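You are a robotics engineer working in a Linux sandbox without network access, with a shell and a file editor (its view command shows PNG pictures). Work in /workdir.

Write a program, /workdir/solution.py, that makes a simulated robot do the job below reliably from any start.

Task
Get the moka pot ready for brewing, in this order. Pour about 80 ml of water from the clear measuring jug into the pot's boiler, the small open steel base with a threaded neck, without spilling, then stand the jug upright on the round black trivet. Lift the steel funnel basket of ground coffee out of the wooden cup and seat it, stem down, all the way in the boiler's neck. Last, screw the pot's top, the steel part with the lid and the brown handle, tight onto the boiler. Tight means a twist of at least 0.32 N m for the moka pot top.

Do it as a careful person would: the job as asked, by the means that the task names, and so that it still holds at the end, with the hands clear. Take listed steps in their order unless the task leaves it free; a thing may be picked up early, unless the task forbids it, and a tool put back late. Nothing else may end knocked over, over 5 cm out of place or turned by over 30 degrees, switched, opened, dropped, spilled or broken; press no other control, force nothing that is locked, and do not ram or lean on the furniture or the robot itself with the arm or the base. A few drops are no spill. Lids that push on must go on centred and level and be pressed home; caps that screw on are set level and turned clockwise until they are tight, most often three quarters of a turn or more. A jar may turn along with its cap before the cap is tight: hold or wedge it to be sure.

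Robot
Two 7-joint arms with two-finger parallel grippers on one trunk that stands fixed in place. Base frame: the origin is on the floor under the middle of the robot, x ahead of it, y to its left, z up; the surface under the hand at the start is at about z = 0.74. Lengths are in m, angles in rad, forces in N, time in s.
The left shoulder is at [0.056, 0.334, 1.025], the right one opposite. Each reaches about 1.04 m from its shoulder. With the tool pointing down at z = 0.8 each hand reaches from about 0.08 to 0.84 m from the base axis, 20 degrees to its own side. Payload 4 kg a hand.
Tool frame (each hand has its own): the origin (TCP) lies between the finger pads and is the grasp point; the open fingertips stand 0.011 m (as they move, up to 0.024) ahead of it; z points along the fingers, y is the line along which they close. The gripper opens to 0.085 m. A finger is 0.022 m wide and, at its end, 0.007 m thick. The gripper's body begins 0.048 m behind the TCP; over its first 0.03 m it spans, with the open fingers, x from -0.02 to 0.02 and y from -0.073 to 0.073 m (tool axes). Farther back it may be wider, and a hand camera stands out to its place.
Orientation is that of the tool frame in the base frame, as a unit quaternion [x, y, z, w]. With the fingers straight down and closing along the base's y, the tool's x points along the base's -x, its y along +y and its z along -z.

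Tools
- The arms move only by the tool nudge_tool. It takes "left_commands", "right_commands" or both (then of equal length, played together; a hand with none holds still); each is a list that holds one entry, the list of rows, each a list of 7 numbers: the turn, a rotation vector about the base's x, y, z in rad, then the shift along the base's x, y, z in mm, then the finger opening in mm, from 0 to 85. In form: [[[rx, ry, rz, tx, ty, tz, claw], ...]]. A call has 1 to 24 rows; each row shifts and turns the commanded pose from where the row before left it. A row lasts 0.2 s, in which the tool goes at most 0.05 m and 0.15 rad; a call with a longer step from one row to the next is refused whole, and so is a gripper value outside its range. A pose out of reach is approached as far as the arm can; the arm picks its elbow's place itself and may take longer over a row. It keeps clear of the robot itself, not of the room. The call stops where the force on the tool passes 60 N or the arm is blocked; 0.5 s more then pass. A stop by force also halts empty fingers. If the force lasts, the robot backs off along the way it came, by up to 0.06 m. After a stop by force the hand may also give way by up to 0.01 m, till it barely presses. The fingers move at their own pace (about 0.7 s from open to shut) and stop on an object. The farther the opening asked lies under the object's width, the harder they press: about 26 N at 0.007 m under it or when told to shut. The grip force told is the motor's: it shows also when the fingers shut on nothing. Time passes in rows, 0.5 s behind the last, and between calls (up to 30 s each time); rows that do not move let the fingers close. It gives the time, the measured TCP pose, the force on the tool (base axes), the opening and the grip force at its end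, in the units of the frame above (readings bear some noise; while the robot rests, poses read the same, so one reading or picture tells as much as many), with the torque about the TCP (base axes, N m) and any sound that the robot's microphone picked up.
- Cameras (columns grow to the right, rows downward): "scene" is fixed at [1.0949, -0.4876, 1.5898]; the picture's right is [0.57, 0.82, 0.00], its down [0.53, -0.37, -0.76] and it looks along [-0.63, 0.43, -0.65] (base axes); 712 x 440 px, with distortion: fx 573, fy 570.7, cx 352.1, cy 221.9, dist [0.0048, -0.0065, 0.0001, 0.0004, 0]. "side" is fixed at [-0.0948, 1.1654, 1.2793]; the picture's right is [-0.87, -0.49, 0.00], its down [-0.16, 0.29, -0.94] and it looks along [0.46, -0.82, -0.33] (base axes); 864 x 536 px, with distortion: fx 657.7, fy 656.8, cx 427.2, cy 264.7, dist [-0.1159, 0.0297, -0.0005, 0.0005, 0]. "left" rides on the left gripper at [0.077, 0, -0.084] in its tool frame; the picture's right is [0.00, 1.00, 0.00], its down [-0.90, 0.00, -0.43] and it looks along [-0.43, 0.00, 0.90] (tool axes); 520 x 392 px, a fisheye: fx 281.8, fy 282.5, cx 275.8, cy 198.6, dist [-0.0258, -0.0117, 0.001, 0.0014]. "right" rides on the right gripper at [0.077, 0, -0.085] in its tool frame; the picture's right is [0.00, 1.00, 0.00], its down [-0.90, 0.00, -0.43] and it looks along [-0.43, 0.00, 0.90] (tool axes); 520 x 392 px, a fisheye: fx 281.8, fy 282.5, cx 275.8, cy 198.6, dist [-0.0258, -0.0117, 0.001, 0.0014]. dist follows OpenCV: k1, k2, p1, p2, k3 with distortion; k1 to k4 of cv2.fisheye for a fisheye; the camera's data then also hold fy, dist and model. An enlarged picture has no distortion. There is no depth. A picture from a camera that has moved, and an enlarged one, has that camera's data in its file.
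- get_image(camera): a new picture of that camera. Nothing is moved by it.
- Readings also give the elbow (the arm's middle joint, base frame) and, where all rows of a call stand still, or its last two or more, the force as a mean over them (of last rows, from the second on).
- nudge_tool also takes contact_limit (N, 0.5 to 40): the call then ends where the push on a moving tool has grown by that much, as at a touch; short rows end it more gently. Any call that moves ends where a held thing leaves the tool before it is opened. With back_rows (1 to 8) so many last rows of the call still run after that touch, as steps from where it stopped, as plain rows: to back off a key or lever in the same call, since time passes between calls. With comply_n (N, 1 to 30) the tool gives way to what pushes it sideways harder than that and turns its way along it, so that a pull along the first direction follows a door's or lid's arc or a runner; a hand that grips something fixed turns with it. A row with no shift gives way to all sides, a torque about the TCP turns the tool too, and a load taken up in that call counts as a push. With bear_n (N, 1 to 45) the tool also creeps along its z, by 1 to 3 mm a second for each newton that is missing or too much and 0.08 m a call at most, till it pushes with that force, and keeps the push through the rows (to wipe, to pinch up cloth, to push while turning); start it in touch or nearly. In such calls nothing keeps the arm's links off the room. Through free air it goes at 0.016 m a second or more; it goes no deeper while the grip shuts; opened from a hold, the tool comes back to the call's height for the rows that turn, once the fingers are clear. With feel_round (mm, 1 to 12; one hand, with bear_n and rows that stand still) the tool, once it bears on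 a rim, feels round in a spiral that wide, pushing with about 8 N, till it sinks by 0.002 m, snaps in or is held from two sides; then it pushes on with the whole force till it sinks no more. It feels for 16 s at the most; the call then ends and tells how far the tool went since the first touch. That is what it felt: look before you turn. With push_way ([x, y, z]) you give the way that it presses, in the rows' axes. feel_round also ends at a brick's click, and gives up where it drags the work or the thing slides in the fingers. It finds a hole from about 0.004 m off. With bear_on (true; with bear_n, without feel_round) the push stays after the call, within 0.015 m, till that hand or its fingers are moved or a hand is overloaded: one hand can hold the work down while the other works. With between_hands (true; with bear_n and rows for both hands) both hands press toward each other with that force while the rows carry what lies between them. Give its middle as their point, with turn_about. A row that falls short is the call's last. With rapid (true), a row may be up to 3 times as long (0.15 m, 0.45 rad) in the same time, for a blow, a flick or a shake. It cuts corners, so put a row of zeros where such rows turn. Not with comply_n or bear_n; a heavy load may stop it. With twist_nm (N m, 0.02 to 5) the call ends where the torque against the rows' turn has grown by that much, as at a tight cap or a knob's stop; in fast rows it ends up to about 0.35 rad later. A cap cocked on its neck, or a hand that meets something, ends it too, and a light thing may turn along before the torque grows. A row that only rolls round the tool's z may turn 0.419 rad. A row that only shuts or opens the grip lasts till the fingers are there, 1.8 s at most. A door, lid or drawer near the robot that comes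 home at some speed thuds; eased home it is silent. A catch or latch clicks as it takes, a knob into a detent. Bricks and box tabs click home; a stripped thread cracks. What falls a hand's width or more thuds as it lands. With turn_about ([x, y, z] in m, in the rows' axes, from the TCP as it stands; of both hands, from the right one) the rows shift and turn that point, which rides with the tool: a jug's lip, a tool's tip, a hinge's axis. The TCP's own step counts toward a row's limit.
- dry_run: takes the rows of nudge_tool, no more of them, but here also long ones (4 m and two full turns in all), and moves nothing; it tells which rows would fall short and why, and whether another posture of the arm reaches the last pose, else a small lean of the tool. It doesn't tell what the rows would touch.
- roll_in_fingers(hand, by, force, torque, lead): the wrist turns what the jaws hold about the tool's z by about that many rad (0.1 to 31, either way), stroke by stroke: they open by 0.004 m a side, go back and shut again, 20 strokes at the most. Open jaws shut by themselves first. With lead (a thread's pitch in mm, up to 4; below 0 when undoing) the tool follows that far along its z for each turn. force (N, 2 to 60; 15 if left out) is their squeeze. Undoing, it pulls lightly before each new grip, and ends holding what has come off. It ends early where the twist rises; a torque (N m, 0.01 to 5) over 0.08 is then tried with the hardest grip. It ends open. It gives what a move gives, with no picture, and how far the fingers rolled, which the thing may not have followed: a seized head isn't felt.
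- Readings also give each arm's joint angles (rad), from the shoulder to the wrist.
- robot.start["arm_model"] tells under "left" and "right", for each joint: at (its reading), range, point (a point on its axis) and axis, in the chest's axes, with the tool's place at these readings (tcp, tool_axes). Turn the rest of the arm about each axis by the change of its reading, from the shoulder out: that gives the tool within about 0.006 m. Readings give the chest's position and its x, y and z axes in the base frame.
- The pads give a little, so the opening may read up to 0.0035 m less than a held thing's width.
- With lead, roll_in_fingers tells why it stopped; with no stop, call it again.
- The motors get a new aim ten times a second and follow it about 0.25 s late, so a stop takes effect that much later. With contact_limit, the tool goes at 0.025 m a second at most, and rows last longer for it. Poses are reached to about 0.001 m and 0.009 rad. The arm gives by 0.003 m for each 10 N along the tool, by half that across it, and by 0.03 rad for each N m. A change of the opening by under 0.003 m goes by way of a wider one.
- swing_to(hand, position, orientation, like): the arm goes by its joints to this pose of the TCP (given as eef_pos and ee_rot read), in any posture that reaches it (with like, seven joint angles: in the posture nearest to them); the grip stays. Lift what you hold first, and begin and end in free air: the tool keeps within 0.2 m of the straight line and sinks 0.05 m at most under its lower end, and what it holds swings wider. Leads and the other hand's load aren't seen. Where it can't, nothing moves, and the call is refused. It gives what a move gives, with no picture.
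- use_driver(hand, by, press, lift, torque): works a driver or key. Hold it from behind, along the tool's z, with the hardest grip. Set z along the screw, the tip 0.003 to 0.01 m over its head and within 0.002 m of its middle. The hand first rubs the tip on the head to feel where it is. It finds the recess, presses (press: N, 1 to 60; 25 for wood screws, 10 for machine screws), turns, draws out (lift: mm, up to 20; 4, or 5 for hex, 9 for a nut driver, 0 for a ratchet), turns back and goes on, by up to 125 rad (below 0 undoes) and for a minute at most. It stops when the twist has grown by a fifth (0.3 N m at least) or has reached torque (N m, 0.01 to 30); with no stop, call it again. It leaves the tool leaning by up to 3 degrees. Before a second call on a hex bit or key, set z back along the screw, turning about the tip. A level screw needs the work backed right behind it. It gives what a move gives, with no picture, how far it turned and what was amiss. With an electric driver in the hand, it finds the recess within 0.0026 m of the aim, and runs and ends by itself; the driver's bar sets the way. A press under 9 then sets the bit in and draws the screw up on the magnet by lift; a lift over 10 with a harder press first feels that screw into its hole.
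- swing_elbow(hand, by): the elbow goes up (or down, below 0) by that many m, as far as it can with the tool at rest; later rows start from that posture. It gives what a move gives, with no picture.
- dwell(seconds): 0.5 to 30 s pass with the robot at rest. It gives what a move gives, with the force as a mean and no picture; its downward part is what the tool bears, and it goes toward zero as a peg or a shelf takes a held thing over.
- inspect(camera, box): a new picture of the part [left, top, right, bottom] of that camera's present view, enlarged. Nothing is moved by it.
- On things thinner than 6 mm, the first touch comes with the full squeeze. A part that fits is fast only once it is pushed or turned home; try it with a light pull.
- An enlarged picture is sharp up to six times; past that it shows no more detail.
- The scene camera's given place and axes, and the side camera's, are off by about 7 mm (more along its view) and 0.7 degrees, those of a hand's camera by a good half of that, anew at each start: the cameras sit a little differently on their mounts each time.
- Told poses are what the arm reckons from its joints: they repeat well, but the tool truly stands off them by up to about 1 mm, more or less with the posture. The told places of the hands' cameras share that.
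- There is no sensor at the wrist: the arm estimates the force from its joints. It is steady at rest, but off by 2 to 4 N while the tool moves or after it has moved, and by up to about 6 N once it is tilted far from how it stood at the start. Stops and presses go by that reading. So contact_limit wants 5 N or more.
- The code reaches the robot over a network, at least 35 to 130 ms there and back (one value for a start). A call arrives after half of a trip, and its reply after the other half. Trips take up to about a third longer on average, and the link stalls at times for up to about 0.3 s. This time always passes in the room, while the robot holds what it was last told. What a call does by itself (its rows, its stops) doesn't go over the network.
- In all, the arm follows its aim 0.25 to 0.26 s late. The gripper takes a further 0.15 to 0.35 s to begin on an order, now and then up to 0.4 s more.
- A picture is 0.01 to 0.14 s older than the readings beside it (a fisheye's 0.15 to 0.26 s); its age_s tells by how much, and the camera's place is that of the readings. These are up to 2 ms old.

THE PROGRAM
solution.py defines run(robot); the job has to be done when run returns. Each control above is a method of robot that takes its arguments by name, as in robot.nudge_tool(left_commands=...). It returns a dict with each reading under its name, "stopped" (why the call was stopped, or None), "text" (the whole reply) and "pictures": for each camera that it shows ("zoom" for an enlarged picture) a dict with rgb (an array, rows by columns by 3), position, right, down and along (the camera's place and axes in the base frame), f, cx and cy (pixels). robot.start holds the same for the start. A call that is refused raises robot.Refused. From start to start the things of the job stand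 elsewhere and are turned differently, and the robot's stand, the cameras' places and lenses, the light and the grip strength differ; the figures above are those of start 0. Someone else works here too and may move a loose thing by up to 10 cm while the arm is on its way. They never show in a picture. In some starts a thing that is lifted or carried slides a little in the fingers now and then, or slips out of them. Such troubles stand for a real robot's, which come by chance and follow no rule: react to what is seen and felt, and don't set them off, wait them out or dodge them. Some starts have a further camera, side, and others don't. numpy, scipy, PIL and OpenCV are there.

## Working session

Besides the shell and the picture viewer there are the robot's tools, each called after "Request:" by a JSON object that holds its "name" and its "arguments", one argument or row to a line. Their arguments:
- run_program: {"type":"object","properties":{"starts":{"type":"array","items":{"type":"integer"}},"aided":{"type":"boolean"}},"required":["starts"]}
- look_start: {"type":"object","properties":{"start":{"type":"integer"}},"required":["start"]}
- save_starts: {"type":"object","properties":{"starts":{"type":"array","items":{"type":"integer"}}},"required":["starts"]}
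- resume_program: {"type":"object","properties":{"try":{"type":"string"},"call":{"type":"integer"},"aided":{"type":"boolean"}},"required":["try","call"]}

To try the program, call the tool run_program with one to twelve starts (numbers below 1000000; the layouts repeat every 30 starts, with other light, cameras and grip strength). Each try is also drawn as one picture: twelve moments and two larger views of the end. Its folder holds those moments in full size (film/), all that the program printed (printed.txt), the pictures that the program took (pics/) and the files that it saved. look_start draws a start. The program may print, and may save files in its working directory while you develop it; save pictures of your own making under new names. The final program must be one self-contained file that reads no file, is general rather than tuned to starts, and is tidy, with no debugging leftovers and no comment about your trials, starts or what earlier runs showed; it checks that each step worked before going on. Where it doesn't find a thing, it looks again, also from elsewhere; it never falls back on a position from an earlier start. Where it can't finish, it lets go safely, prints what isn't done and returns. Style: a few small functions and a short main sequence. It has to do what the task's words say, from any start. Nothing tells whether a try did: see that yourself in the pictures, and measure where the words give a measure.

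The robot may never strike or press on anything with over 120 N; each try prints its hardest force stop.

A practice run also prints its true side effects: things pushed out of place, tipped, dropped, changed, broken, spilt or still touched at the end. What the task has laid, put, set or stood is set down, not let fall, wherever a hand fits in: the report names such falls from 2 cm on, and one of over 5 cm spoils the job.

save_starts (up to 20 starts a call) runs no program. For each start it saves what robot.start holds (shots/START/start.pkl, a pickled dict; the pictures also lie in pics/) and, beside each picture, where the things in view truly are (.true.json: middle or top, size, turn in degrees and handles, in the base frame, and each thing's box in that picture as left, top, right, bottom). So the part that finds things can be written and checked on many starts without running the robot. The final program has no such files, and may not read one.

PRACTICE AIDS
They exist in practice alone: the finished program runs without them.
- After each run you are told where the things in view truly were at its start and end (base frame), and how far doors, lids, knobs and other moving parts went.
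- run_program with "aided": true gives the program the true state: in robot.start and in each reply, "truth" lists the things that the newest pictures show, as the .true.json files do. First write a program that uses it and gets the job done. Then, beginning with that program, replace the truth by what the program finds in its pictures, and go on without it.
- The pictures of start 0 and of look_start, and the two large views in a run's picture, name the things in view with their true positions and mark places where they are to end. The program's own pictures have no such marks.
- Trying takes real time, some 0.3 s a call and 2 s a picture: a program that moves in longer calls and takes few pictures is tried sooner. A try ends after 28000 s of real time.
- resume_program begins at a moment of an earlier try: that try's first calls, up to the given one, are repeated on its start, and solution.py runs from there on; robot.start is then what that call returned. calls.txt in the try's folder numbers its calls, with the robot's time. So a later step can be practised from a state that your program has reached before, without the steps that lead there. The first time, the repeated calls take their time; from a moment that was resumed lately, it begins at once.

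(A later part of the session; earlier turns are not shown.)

```bash
cd /workdir && cat src/c_arm.py src/d_find.py
```

```text
# ---------------------------------------------------------------- arms

UPPER_ARM, FOREARM, HAND = 0.421, 0.314, 0.31
INWARD, WRIST_RANGES, WRIST_SPAN = 1.65, (3.05, 2.04, 3.05), (0.26, 0.725)
CRUISE, SWING_FLOOR = 1.02, 0.975
PINCH_WIDTHS = {"jug": 0.0216, "funnel": 2 * FLANGE_RADII[1], "top": 2 * LID_RADIUS}
BALLS = {                                    # what moves, covered by balls: x, y, z, radius in its own frame
    "hand": [[0, -0.04, 0.005, 0.015], [0, 0.04, 0.005, 0.015], [0, -0.045, -0.04, 0.025], [0, 0.045, -0.04, 0.025],
             [-0.01, 0, -0.1, 0.05], [0.08, 0, -0.1, 0.025], [0, 0, -0.2, 0.05], [0, 0, -0.31, 0.06]],
    "jug": [[0, 0, 0.05, 0.058], [0, 0, 0.11, 0.061], [0.055, 0, 0.135, 0.02], [0.03, 0, 0.016, 0.028],
            [-0.088, 0, 0.05, 0.014], [-0.088, 0, 0.125, 0.014]],
    "funnel": [[0, 0, -0.01, 0.03], [0, 0, -0.05, 0.008]],
    "top": [[0, 0, -0.015, 0.046], [0, 0, -0.068, 0.038], [0.062, 0, -0.03, 0.028]],
}
TRUNK = [[0, 0, 2, 0.06], [0.06, 0.33, 1.2, 0.08], [0.06, -0.33, 1.2, 0.08]]      # x, y, top, radius


class Arm:
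    def __init__(self, robot, side):
        self.robot, self.side = robot, side
        self.sign = 1 if side == "right" else -1
        self.shoulder = np.array([0.056, -0.334 * self.sign, 1.025])
        self.opening, self.mount, self.failed = 85.0, Pose(), []
        self.wrist_flipped = False                   # whether slanting poses are to be taken with the wrist bent back
        self.holding, self.held = None, Pose()       # the name of what it holds, and that thing's pose in the tool
        self.read(robot.start)
        self.lens = View(robot.start["pictures"][side], self.pose)

    def read(self, reply):
        def get(name):
            return np.array(reply[f"{self.side}_{name}"], float)
        self.pose = Pose(get("eef_pos"), Rotation.from_quat(get("ee_rot")).as_matrix())
        self.force, self.torque, self.elbow = get("wrist_force"), get("ft_torque"), get("elbow")
        self.width, self.roll = float(get("grip_width")), self.sign * get("joint angles")[6]

    def call(self, tool, **arguments):
        reply = getattr(self.robot, tool)(**arguments)
        if self.side + "_eef_pos" in reply:
            self.read(reply)
        return reply

    def commands(self, rows):
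        return {self.side + "_commands": [[[*map(float, row), self.opening] for row in rows]]}

    def send(self, rows, **limits):
        """Play rows of turn and shift; returns why they were stopped, or None."""
        for first in range(0, len(rows), 24):
            stopped = self.call("nudge_tool", **self.commands(rows[first:first + 24]), **limits)["stopped"]
            if stopped:
                return stopped

    def move(self, *poses, step=0.04, turn=0.13, **limits):
        """Go through the poses and settle; returns why the move was stopped, or None."""
        return self.send(rows_through([self.pose, *poses], step, turn) + [np.zeros(6)], **limits)

    def go(self, *poses, **pace):
        """A move that has to arrive."""
        stopped = self.move(*poses, **pace)
        if not stopped and apart(self.pose, poses[-1]) > 0.003:
            stopped = self.move(poses[-1], **pace)
        if stopped or apart(self.pose, poses[-1]) > 0.01:
            self.give_up(poses[-1], stopped or "out of reach")

    def give_up(self, goal, why):
        self.failed.append(goal)
        raise Setback(f"the {self.side} hand does not get where it should ({why})")

    def has_failed(self, goal):
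        return any(apart(goal, other) < 0.06 for other in self.failed)

    def route(self, goal, floor, bow=0.0):
        """Poses that cross over toward the goal at the floor height, as far as the reach allows, bowed to the left."""
        def raised(pose):
            higher = [pose + UP * lift for lift in np.arange(floor - pose.p[2], 0, -0.01)]
            return next((high for high in higher if self.strain(high) < max(0.95, self.strain(pose))), pose)
        start, end = raised(self.pose), raised(goal)
        (lean0, twist0), (lean1, twist1) = lean_and_twist(start), lean_and_twist(end)
        upright = max(norm(lean0), norm(lean1)) < deg(35)
        about = upright * (self.plane(end) + self.roll_at(end) - self.plane(start) - self.roll)
        turn, shift = about + wrap(twist1 - twist0 - about), end.p - start.p
        return [Pose(start.p + shift * u + 4 * u * (1 - u) * bow * np.cross(UP, shift),
                     pointing(twist0 + turn * u) @ spin(lean0 + (lean1 - lean0) * u)) for u in np.linspace(0, 1, 13)]

    def fly(self, goal, floor=CRUISE, bow=0.0, **pace):
        """Rise to the floor height, cross over, and come down to the goal."""
        way = self.route(goal, floor, bow)[::2]
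        if not self.holding and min(way[0].p[2], way[-1].p[2]) > SWING_FLOOR and self.swing(way[0], way[-1]):
            return self.go(goal, **pace) if apart(self.pose, goal) > 0.003 else None
        trial = self.commands(rows_through([self.pose, *way, goal], 1, 1))
        if not self.has_failed(goal) and "fall short" in self.call("dry_run", **trial)["text"]:
            self.give_up(goal, "the way is out of reach")
        self.go(*way, goal, **pace)
        sunk = self.shoulder[2] + UPPER_ARM * math.cos(self.posture(goal)[1]) - self.elbow[2]
        if sunk > 0.02:
            self.call("swing_elbow", hand=self.side, by=float(sunk))

    def swing(self, start, end):
        """Cross by the joints, which leaves the elbow up; says whether the robot would."""
        if apart(self.pose, start) > 0.003:
            self.move(start)
        like = self.posture(end) * np.resize([self.sign, 1], 7)
        try:
            self.call("swing_to", hand=self.side, position=end.p.tolist(), like=like.tolist(),
                      orientation=Rotation.from_matrix(end.R).as_quat().tolist())
        except self.robot.Refused:
            return False
        return True

    def rest(self):
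        """Go out of the way, to where the camera overlooks this side of the table."""
        self.fly(Pose([0.36, -0.6 * self.sign, 1.18], pointing(deg(20) * self.sign, deg(22))), floor=1.15)

    def grip(self, millimetres):
        self.opening = float(millimetres)
        self.send([np.zeros(6)])

    def shut_on(self, name, pose):
        self.grip(0)
        self.holding, self.held = name, self.pose.inverse() @ pose
        self.held.p[1] = 0
        self.check_grip()

    def has_grip(self):
        return abs(self.width - PINCH_WIDTHS[self.holding]) < 0.006

    def check_grip(self):
        if not self.has_grip():
            raise Setback(f"the {self.holding} is not in the fingers")

    def let_go(self, opening, *retreat):
        self.grip(opening)
        self.holding = None
        self.move(*retreat, step=0.015)

    def load(self):
        """The pose of the held thing."""
        return self.pose @ self.held

    def placing(self, pose):
        """The tool pose that gives the held thing this pose."""
        return pose @ self.held.inverse()

    def look(self, target=None, size=None):
        """The hand camera's whole view, or an enlarged one of a ball round the target."""
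        if target is None:
            return View(self.call("get_image", camera=self.side)["pictures"][self.side], self.pose, self.mount)
        own, corner = self.pose.inverse() @ target, np.array(self.lens.layers.shape[1::-1]) - 1
        half = np.clip(self.lens.picture["f"] * size / norm(own - EYE), 20, corner.min() / 2)
        middle = np.clip(self.lens.pixels(self.lens.tool @ own), half, corner - half)
        reply = self.call("inspect", camera=self.side, box=[int(edge) for edge in (*middle - half, *middle + half)])
        return View(reply["pictures"]["zoom"], self.pose, self.mount)

    def plane(self, pose):
        return bearing(wrist(pose) - self.shoulder)

    def posture(self, pose):
        """The joint angles, counted as the right arm's are, that give a tool pose with the elbow up."""
        span = wrist(pose) - self.shoulder
        elbow = math.acos(np.clip((span @ span - UPPER_ARM ** 2 - FOREARM ** 2) / (2 * UPPER_ARM * FOREARM), -1, 1))
        shoulder = (math.acos(span[2] / norm(span))
                    - math.atan2(FOREARM * math.sin(elbow), UPPER_ARM + FOREARM * math.cos(elbow)))
        hand = tipped(bearing(span), shoulder + elbow).T @ pose.R
        rough = wrap(lean_and_twist(pose)[1] - bearing(span))
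        if self.wrist_flipped and pose.R[2, 2] > -0.8:
            side, rough = -1, 0
        else:
            side = math.copysign(1, math.cos(bearing(hand[2]) - rough))
        return np.array([bearing(span), shoulder, 0, elbow, -bearing(side * hand[:, 2]),
                         side * math.acos(np.clip(hand[2, 2], -1, 1)), rough + wrap(bearing(side * hand[2]) - rough)])

    def roll_at(self, pose):
        return self.posture(pose)[6]

    def strain(self, pose):
        """How near a tool pose comes to the arm's limits, with the elbow up: 1 is at them."""
        joints, span = self.posture(pose), norm(wrist(pose) - self.shoulder)
        return max(self.sign * joints[0] / INWARD, *np.abs(joints[4:]) / WRIST_RANGES,
                   abs(2 * span - sum(WRIST_SPAN)) / np.ptp(WRIST_SPAN))

    def burden(self, poses, pillars=()):
        """A cost of tool poses for nearing the arm's limits or bringing the hand near the pillars."""
        strain = max(map(self.strain, poses))
        return (0.2 * strain + (max(0, strain - 0.75) / 0.2) ** 2 + 1.5 * any(map(self.has_failed, poses))
                + crowding(poses, BALLS["hand"], [*pillars, *TRUNK]))


def wrist(pose):
    return pose.p - HAND * pose.R[:, 2]


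def apart(one, other):
    """The distance of two poses, a radian counting as 0.2 m."""
    return max(norm(one.p - other.p), 0.2 * Rotation.from_matrix(one.R.T @ other.R).magnitude())


def rows_through(poses, step, turn):
    rows = []
    for last, pose in zip(poses, poses[1:]):
        shift, rotation = pose.p - last.p, Rotation.from_matrix(pose.R @ last.R.T).as_rotvec()
        count = max(1, math.ceil(max(norm(shift) / step, norm(rotation) / turn)))
        rows += [np.r_[rotation, shift * 1000] / count] * count
    return rows


def lean_and_twist(pose):
    """A tool pose as its lean from straight down (a rotation vector in its own axes) and its azimuth."""
    axis = np.cross(-UP, pose.R[:, 2])
    lean = axis / (norm(axis) + 1e-12) * math.atan2(norm(axis), -pose.R[2, 2])
    return lean @ pose.R, bearing(spin(-lean) @ pose.R[:, 0])


def crowding(poses, balls, pillars, total=max):
    """A cost for balls (x, y, z, radius), carried by the poses, that come near pillars (x, y, top, radius)."""
    if not len(pillars):
        return 0.0
    balls, pillars = np.array(balls), np.array(pillars)
    offsets = np.array([pose @ balls[:, :3] for pose in poses])[:, :, None] - pillars[:, :3]
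    beside = np.maximum(norm(offsets[..., :2], axis=-1) - pillars[:, 3], 0)
    gaps = (np.hypot(beside, np.maximum(offsets[..., 2], 0)) - balls[:, 3:]).min(axis=(1, 2))
    return total((np.maximum(0, 0.03 - gaps) / 0.015) ** 2)


def viewpoint(target, distance, R, sight=GAZE):
    """The tool pose with axes R from which the camera has the target along the given line of sight."""
    return Pose.putting(EYE + distance * np.asarray(sight), target, R)


# ---------------------------------------------------------------- finding things

def settle_jug(view, pose):
    pose, _ = fit([view], match_rim, pose, [0, 0, 0, 0, 0, math.pi], lever=0.07)
    return fit([view], match_rim, pose, [0.002, 0.002, 0.002, 0, 0, 0.05], 0.001, 0.07)


def settle_top(view, pose):
    return fit([view], match_top_handle, pose, [0, 0, 0, 0, 0, math.pi])[0], rate(
        [view], match_top, pose, np.zeros((1, 6)), 0.001)[0]


def settle_funnel(view, pose):
    return fit([view], match_funnel, pose, [0.002, 0.002, 0, 0.25, 0.25, 0], 0.001, 0.02)


# match, height of the thing's origin, radius of a picture of it, least score in a wide and in a near view, finer fit
Kind = namedtuple("Kind", "match height size hint enough settle", defaults=[None])
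KINDS = {
    "jug": Kind(match_jug, TABLE, 0.1, 0.22, 0.36, settle_jug),
    "boiler": Kind(match_boiler, TABLE + BOILER_HEIGHT, 0.05, 0.3, 0.45),
    "trivet": Kind(match_trivet, TABLE + TRIVET_HEIGHT, 0.1, 0.42, 0.5),
    "funnel": Kind(match_funnel, TABLE + 0.088, 0.055, 0.18, 0.5, settle_funnel),
    "top": Kind(match_top, TABLE + LID_HEIGHT, 0.085, 0.39, 0.55, settle_top),
    "jar": Kind(match_jar, TABLE + 0.131, 0.07, 0.6, 0.55),
}
PILLARS = {                                  # x, y, top, radius in each thing's frame
    "jug": [[0, 0, JUG_HEIGHT, 0.061], [0.05, 0, JUG_HEIGHT, 0.023], [-0.085, 0, 0.14, 0.017]],
    "boiler": [[0, 0, 0, 0.04]], "funnel": [[0, 0, 0.008, 0.048]], "jar": [[0, 0, 0, 0.05]],
    "top": [[0, 0, 0.032, 0.045], [0.06, 0, 0, 0.02]], "trivet": [[0, 0, 0, TRIVET_RADIUS]],
}
STATIONS = [                                 # hand, camera's x and y, the fingers' lean
    ("right", 0.33, -0.28, 22), ("left", 0.33, 0.26, 22), ("left", 0.62, 0.16, 32), ("right", 0.52, -0.2, 25),
    ("right", 0.3, -0.48, 15), ("left", 0.32, 0.46, 15), ("left", 0.4, 0.06, 15), ("right", 0.68, -0.05, 32)]


class Bench:
    """The two arms, and where the things were last seen."""

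    def __init__(self, robot):
        self.robot, self.left, self.right = robot, Arm(robot, "left"), Arm(robot, "right")
        self.places, self.kinds, self.lost = {}, dict(KINDS), {"jug", "boiler", "trivet", "funnel", "top"}
        self.doubted = np.zeros(3)                       # the place that a last look did not bear out
        self.poured_to = deg(52)                         # the jug's tilt up to which nothing more runs out
        self.screwer, self.turned = None, 0.0            # the hand that screws the top on, and how far it has

    def pillars(self, *but):
        return [[*self.places[name] @ part[:3], part[3]] for name, parts in PILLARS.items()
                if name in self.places and name not in but for part in parts]

    def confirm(self, arm, name, place):
        """Fit the thing in an enlarged picture of the place; says whether it is there."""
        kind = self.kinds[name]
        view = arm.look(place + UP * JUG_HEIGHT * (name == "jug"), kind.size)
        pose, score = fit([view], kind.match, Pose(place), [0.02, 0.02, 0, 0, 0, 0])
        if kind.settle:
            pose, score = kind.settle(view, pose)
        if score < kind.enough or abs(pose.p[2] - place[2]) > 0.015:
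            return False
        self.places[name] = pose
        self.lost.discard(name)
        return True

    def scan(self, arm, view, name, middle, reach):
        """Try the likeliest spots of a wide view, within the reach (x, y) of the middle."""
        kind = self.kinds[name]
        offsets = lattice(np.r_[np.array(reach) / 0.004, np.zeros(4)].round(), [0.004] * 6)
        base = Pose(at_height(middle, kind.height))
        scores = rate([view], kind.match, base, offsets, 0.003)
        for _ in range(3):
            best = offsets[scores.argmax()]
            if scores.max() > kind.hint and self.confirm(arm, name, base @ best[:3]):
                return True
            scores[norm(offsets - best, axis=1) < 0.04] = -1
        return False

    def survey(self):
        """Look over the table with the free hands, from one station after another, till nothing is missing."""
        for side, x, y, lean in STATIONS:
            arm = getattr(self, side)
            if self.lost and not arm.holding:
                arm.fly(Pose.putting(EYE, [x, y, 1.3], pointing(0, deg(lean))), floor=1.15)
                view = arm.look()
                for name in sorted(self.lost):
                    self.scan(arm, view, name, [x + 0.13, y], [0.24, 0.4])
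        for arm in (self.left, self.right):
            if not arm.holding:
                arm.rest()
        if self.lost:
            raise Setback("could not find the " + " or the ".join(sorted(self.lost)))

    def refind(self, arm, name):
        """Find a thing where it was or near there, if need be from other spots; returns how far it has moved."""
        before, start = self.places[name], arm.pose
        last = at_height(before.p, self.kinds[name].height)
        if not (self.confirm(arm, name, last) or self.scan(arm, arm.look(), name, last, [0.14, 0.14])):
            high = start + 0.1 * UP
            for spot in sorted((high + shift for shift in nearby(0.08)[1::2]), key=arm.strain)[:3]:
                arm.move(high, spot, step=0.02)
                found = self.scan(arm, arm.look(), name, last, [0.14, 0.14])
                if found:
                    break
            arm.move(high, step=0.02)
            if not found:
                self.lost.add(name)
                raise Setback(f"lost sight of the {name}")
        return norm(self.places[name].p - before.p)

    def bring(self, arm, goal):
        """Take an empty hand to the goal high up, and a loaded one by a low and short way that is clear."""
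        if not arm.holding:
            return arm.fly(goal)
        pillars, low = [*self.pillars(arm.holding), *TRUNK], min(arm.pose.p[2], goal.p[2])

        def cost(choice):
            way = arm.route(goal, *choice)
            loads, places = [pose @ arm.held for pose in way], [pose.p for pose in (arm.pose, *way, goal)]
            return (arm.burden(way) + crowding(way, BALLS["hand"], pillars, sum)
                    + crowding(loads, BALLS[arm.holding], pillars, sum) + 12 * choice[0]
                    + 3 * norm(np.diff(places, axis=0), axis=1).sum() + 30 * max(0, *(NEAR_EDGE - load.p[0] for load in loads)))
        choices = [(low + lift, bow) for lift in (0, 0.025, 0.05, 0.08, 0.12, 0.17, 0.23)
                   for bow in (0, -0.12, 0.12, -0.25, 0.25, -0.45, 0.45)]
        arm.fly(goal, *min(choices, key=cost), step=0.024, turn=0.08)

    def close_in(self, arm, name, plan):
        """Go to the lookout that the plan gives for the thing's place, till the thing is seen to have stayed."""
        for _ in range(4):
            self.bring(arm, plan(self.places[name]))
            if self.refind(arm, name) < 0.02:
                return self.places[name]
        raise Setback(f"the {name} keeps moving")

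    def make_sure(self, arm, name):
        """A last look, past whatever is in the way by now, that the thing is still where it was."""
        kind, place = self.kinds[name], self.places[name]
        seen, score = fit([arm.look(place.p, kind.size)], kind.match, place, [0.012, 0.012, 0, 0, 0, 0])
        if (score < 0.25 or norm(seen.p - place.p) > 0.008) and norm(self.doubted - place.p) > 0.005:
            self.doubted = place.p
            raise Setback(f"the {name} seems to have been moved")

    def note(self, name, pose, looks_like=None):
        """Keep where a thing has been put, and what it looks like there."""
        self.places[name] = pose
        self.kinds[name] = (looks_like or self.kinds[name])._replace(height=pose.p[2])

    def true_up_camera(self, arm):
        """Find how the hand's camera really sits by looking at the boiler from all round."""
        views, necks = [], []
        for twist, distance, aside in ((-100, 0.27, 20), (-60, 0.42, 0), (0, 0.27, -20), (60, 0.42, -20),
                                       (100, 0.27, 20), (40, 0.3, 0)):
            neck = self.places["boiler"].p
            sight = spin([deg(aside), 0, 0]) @ spin([0, deg(8), 0]) @ GAZE
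            facing = pointing(bearing(neck - arm.shoulder) + deg(twist), deg(20))
            leans = [deg(lean) * heading(deg(way)) for lean in (0, 12, 24) for way in range(0, 360, 45)]
            arm.fly(min((viewpoint(neck, distance, spin(lean) @ facing, sight) for lean in leans),
                        key=lambda pose: arm.burden([pose], self.pillars())), floor=0.98)
            view = arm.look(neck, 0.05)
            pose, score = fit([view], match_neck, Pose(neck), [0.016, 0.016, 0.004, 0, 0, 0])
            if score > 0.4:
                views, necks = views + [view], necks + [pose.p]
            elif self.refind(arm, "boiler") > 0.02:
                raise Setback("the boiler has moved")
        mount, miss = true_mount(views, necks) if len(views) > 4 else (None, math.inf)
        if miss > 0.002:
            raise Setback(f"the {arm.side} camera's views of the boiler do not agree")
        arm.mount = mount
        self.refind(arm, "boiler")
        arm.rest()
```

```bash
cd /workdir && cat src/e_jug.py
```

```text
# ---------------------------------------------------------------- the jug

LIP, TOE = np.array([0.0725, 0, JUG_HEIGHT]), np.array([0.0525, 0, 0])
FROM_BEHIND = Pose([-0.096, 0, 0.108], pointing(0, deg(75)))        # the tool in the jug's frame
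FROM_ABOVE = [Pose([-0.089, 0, 0.125], pointing(0, deg(-15))), Pose([-0.089, 0, 0.125], pointing(math.pi, deg(15)))]
CARRY_TILT = deg(30)    # tipped forward, the jug's weight twists the pinch on its handle less
WANTED_ML, ML_PER_RADIAN, BOILER_FLOOR = 80.0, 1100.0, 0.0045


def rocked(jug, tilt):
    """The upright jug, tipped forward over the front of its foot."""
    return Pose.putting(TOE, jug @ TOE, jug.R @ tipped(0, tilt))


def hovering(jug):
    return rocked(jug, CARRY_TILT) + 0.025 * UP


def pick_burden(bench, jug):
    """The cost of taking the jug from behind, or of leaving it, where it stands so."""
    hold = bench.right.held.inverse() if bench.right.holding else FROM_BEHIND
    hand = [jug @ (hold + [-0.06, 0, 0]), jug @ hold, hovering(jug) @ hold]
    pillars, backward = bench.pillars("jug", "trivet"), max(0, -jug.R[:, 0] @ heading(deg(70)))
    return bench.right.burden(hand, pillars) + crowding([jug, hovering(jug)], BALLS["jug"], pillars) + 5 * backward


def plan_turn(bench, jug):
    """The tool poses that slide the jug round by its handle till it can be taken from behind."""
    arm, pillars, facing, plans = bench.right, bench.pillars("jug"), bearing(jug.R[:, 0]), []
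    goals = [(azimuth, shift) for azimuth in np.radians(np.arange(20, 130, 10)) for shift in nearby(0.05)]
    costs = [pick_burden(bench, Pose(jug.p + shift, tipped(azimuth))) + 6 * norm(shift) for azimuth, shift in goals]
    for index in np.argsort(costs)[:12]:
        azimuth, shift = goals[index]
        short = wrap(azimuth - facing)
        for angle in (short, short - math.copysign(math.tau, short)):
            jugs = [Pose(jug.p + shift * min(1, 2 * u), tipped(facing + angle * u)) for u in np.linspace(0, 1, 17)]
            for hold in FROM_ABOVE:
                hand = [pose @ hold for pose in jugs]
                jump = np.abs(np.diff([arm.roll_at(pose) for pose in hand])).max()
                plans.append((costs[index] + arm.burden(hand, pillars) + 0.1 * abs(angle) + 100 * (jump > 1)
                              + crowding(jugs[2:], BALLS["jug"], pillars), hand))
    return min(plans, key=lambda plan: plan[0])[1]


def turn_jug(bench):
    arm = bench.right

    def lookout(jug):
        twist = lean_and_twist(plan_turn(bench, jug)[0])[1]
        return min((viewpoint(jug @ (JUG_HEIGHT * UP), 0.27, pointing(twist, deg(lean))) for lean in (5, 15, 25)),
                   key=arm.strain)
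    jug = bench.close_in(arm, "jug", lookout)
    hand = plan_turn(bench, jug)
    arm.fly(hand[0] + UP * 0.06, floor=0.97)
    arm.go(hand[0], step=0.005, contact_limit=12)
    arm.shut_on("jug", jug)
    arm.move(*hand, step=0.012, turn=0.1)
    bench.places["jug"] = arm.load().upright(at_height(arm.load().p, jug.p[2]))
    arm.let_go(50, arm.pose + UP * 0.07)


def see_held_jug(arm, watcher=None):
    """Note how the jug lies in the fingers; a second camera in front of it makes that exact."""
    arm.check_grip()
    jug, pinch = arm.load(), arm.held.inverse().p
    views = [arm.look(jug @ (JUG_HEIGHT * UP), 0.09)]
    seen, score = fit(views, match_rim_from_behind, jug, [0.008, 0.002, 0.012, 0, 0.3, 0], 0.002, 0.15, pinch)
    if score < 0.25:
        seen, score = fit(views, match_rim_from_behind, jug, [0.024, 0, 0.024, 0, 0.6, 0], 0.003, 0.12, pinch)
    if watcher:
        views.append(watcher.look(jug @ (JUG_HEIGHT * UP), 0.09))
        seen, score = fit(views, match_rim_from_behind, seen, [0.004, 0.002, 0.004, 0, 0.05, 0], 0.002, 0.15, pinch)
    if score < 0.2:
        raise Setback("cannot make out the jug in the hand")
    if max(norm(seen @ LIP - jug @ LIP), apart(seen, jug) / 2) > (0.003 if watcher else 0.007):
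        arm.held = arm.pose.inverse() @ seen
    if norm(arm.held.inverse().p - FROM_BEHIND.p) > 0.018 or apart(arm.held.inverse(), FROM_BEHIND) > 0.06:
        raise Setback("the jug has slid far in the fingers")


def take_jug(bench):
    arm = bench.right
    arm.opening = 50.0
    if pick_burden(bench, bench.places["jug"]) > 0.7:
        turn_jug(bench)
    jug = bench.close_in(arm, "jug", lambda jug: jug @ Pose([-0.1, 0, 0.24], pointing(0, deg(55))))
    if pick_burden(bench, jug) > 2:
        raise Setback("the jug's handle is out of reach")
    arm.go(jug @ (FROM_BEHIND + [-0.05, 0, 0.07]), step=0.025)
    arm.go(jug @ (FROM_BEHIND + [-0.04, 0, 0]), jug @ FROM_BEHIND, step=0.005, contact_limit=12)
    arm.shut_on("jug", arm.pose @ FROM_BEHIND.inverse())
    arm.go(*[arm.placing(rocked(jug, CARRY_TILT * u) + UP * 0.025 * u) for u in np.linspace(0, 1, 7)],
           step=0.01, turn=0.05)
    see_held_jug(arm)


def set_jug_down(bench, jug):
    """Set the front of the foot down first, rock the jug upright, and leave it backward."""
    arm = bench.right
    for lift in (0, 0.008, 0.016):
        rocking = [rocked(jug, arm.load().tilt() * u) + UP * (lift + 0.004 * u) for u in np.linspace(1, 0, 7)]
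        arm.move(*map(arm.placing, rocking), step=0.005, turn=0.04, contact_limit=20)
        if apart(arm.load(), rocking[-1]) < 0.015:
            break
    bench.note("jug", jug)
    back = arm.pose + -0.05 * jug.R[:, 0]
    arm.let_go(50, back, back + UP * 0.08)


def park_jug(bench, arm):
    """Stand the jug on a free spot of the table near where it is."""
    here = arm.load().upright(at_height(arm.load().p, TABLE))

    def cost(jug):
        return (pick_burden(bench, jug) + crowding([jug], BALLS["jug"], bench.pillars("jug"))
                + 6 * norm(jug.p - here.p) + 100 * max(0, NEAR_EDGE - jug.p[0]))
    jug = min((here + shift for shift in nearby(0.06, 0.12, 0.18)), key=cost)
    bench.bring(arm, arm.placing(hovering(jug)))
    set_jug_down(bench, jug)


def pouring(neck, azimuth, tilt):
    """The jug with its lip low over the boiler's mouth and its foot clear of the table."""
    R = tipped(azimuth, tilt)
    height = max(neck[2] + 0.014, TABLE + 0.022 + (R @ (LIP - TOE))[2])
    return Pose.putting(LIP, at_height(neck - 0.007 * heading(azimuth), height), R)


def waiting(neck, azimuth):
    """The jug a little short of the boiler, before the pour and after it."""
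    return pouring(neck, azimuth, CARRY_TILT) + (0.003 * UP - 0.08 * heading(azimuth))


def plan_pour(bench):
    """Which way the spout is to face, and from where the left hand is to watch the boiler fill."""
    neck, pillars = bench.places["boiler"].p, bench.pillars("jug", "boiler")

    def pour_cost(azimuth):
        jugs = [waiting(neck, azimuth), *(pouring(neck, azimuth, deg(tilt)) for tilt in (30, 50, 70))]
        return (bench.right.burden([jug @ FROM_BEHIND for jug in jugs], pillars) + crowding(jugs, BALLS["jug"], pillars)
                + (azimuth - deg(90)) ** 2 + 30 * max(0, NEAR_EDGE - jugs[0].p[0]))
    azimuth = min(np.radians(np.arange(40, 150, 5)), key=pour_cost)
    watches = [(turn, viewpoint(neck, distance, pointing(azimuth + math.pi + turn, deg(38) + DROOP)))
               for turn in np.radians(np.arange(-70, 71, 10)) for distance in (0.3, 0.38)]
    return azimuth, min(watches, key=lambda watch: bench.left.burden([watch[1]], pillars) + 0.3 * watch[0] ** 2)[1]


def bring_jug(bench):
    """Carry the jug up to the boiler, the left hand watching; returns the way that the spout faces."""
    left, right = bench.left, bench.right
    for _ in range(4):
        bench.close_in(left, "boiler", lambda neck: plan_pour(bench)[1])
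        azimuth = plan_pour(bench)[0]
        bench.bring(right, right.placing(waiting(bench.places["boiler"].p, azimuth)))
        see_held_jug(right)
        if bench.refind(left, "boiler") < 0.015:
            return azimuth
    raise Setback("the boiler keeps moving")


def millilitres(arm, neck):
    """The water in the boiler, as the arm's camera sees it."""
    view = arm.look(neck, 0.045)
    seen, score = fit([view], match_neck, Pose(neck), [0.004, 0.004, 0, 0, 0, 0], 0.001)
    if score < 0.3 or norm(seen.p - neck) > 0.005:
        raise Setback("the boiler has moved")
    return max(0.0, water_level(view, seen.p) - BOILER_FLOOR) * math.pi * WATER_RADIUS ** 2 * 1e6


def trickle(bench, azimuth, water):
    """Tip the jug a little further whenever the flow ebbs, and back once the boiler nears the wanted level."""
    left, right, neck = bench.left, bench.right, bench.places["boiler"].p

    def tip(*tilts, step=0.012, turn=0.05):
        return right.move(*[right.placing(pouring(neck, azimuth, tilt)) for tilt in tilts], step=step, turn=turn)

    def tip_and_watch(*tilts):
        """Returns the tilt that the jug has come to, after making up for a slide in the fingers."""
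        if tilts[-1] > deg(72) or tip(*tilts):
            raise Setback("the pour does not go as it should")
        see_held_jug(right, left)
        tilt = min(tilts[-1], right.load().tilt())
        if apart(right.load(), pouring(neck, azimuth, tilt)) > 0.003:
            tip(tilt)
        return tilt
    tilt, rise = deg(50), 0.0
    try:
        tilt = tip_and_watch(*np.linspace(CARRY_TILT, tilt, 4))
        while water + 0.5 * np.clip(rise, 0, 12) < WANTED_ML - 2:
            if rise < 3:
                further = np.clip(0.8 * (WANTED_ML - water) / ML_PER_RADIAN, deg(0.5), deg(1.5))
                tilt = tip_and_watch(max(tilt + further, min(tilt + deg(4), bench.poured_to)))
            else:
                right.call("dwell", seconds=0.5)
            before, water = water, millilitres(left, neck)
            rise = water - before
    finally:
        bench.poured_to = max(bench.poured_to, tilt - deg(2))
        tip(*np.linspace(tilt - deg(6), CARRY_TILT, 5))


def pour_water(bench):
    if not bench.right.holding:
        take_jug(bench)
    azimuth, neck = bring_jug(bench), bench.places["boiler"].p
    water = millilitres(bench.left, neck)
    if water < WANTED_ML - 9:
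        trickle(bench, azimuth, water)
        water = millilitres(bench.left, neck)
    if water < WANTED_ML - 9:
        raise Setback("the boiler holds too little water")
    print(f"The boiler holds about {water:.0f} ml of water" + (", which is too much." if water > WANTED_ML + 15 else "."))


def plan_stand(bench):
    """How the jug is to stand on the trivet: within the arm's reach, and clear of the work at the boiler."""
    trivet, neck = bench.places["trivet"].p, bench.places["boiler"].p
    jugs = [Pose(trivet + shift * heading(bearing(trivet - neck)), tipped(azimuth))
            for azimuth in np.radians(np.arange(-20, 160, 5)) for shift in (0, 0.012)]
    return min(jugs, key=lambda jug: pick_burden(bench, jug) + 20 * norm(jug.p - trivet)
               + crowding([jug], BALLS["jug"], [[*neck[:2], 1.0, 0.08]]))


def stand_jug(bench):
    left, right = bench.left, bench.right
    left.rest()
    if not right.holding:
        take_jug(bench)
    bench.bring(right, right.placing(waiting(bench.places["boiler"].p, plan_pour(bench)[0])))
    see_held_jug(right)
    bench.refind(left, "trivet")
    jug = plan_stand(bench)
    bench.bring(right, right.placing(hovering(jug)))
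    bench.make_sure(left, "trivet")
    see_held_jug(right)
    set_jug_down(bench, jug)
    right.go(jug @ Pose([-0.11, 0, 0.24], pointing(0, deg(58))))
    if bench.refind(right, "jug") > 0.025:
        raise Setback("the jug does not stand in the middle of the trivet")
```

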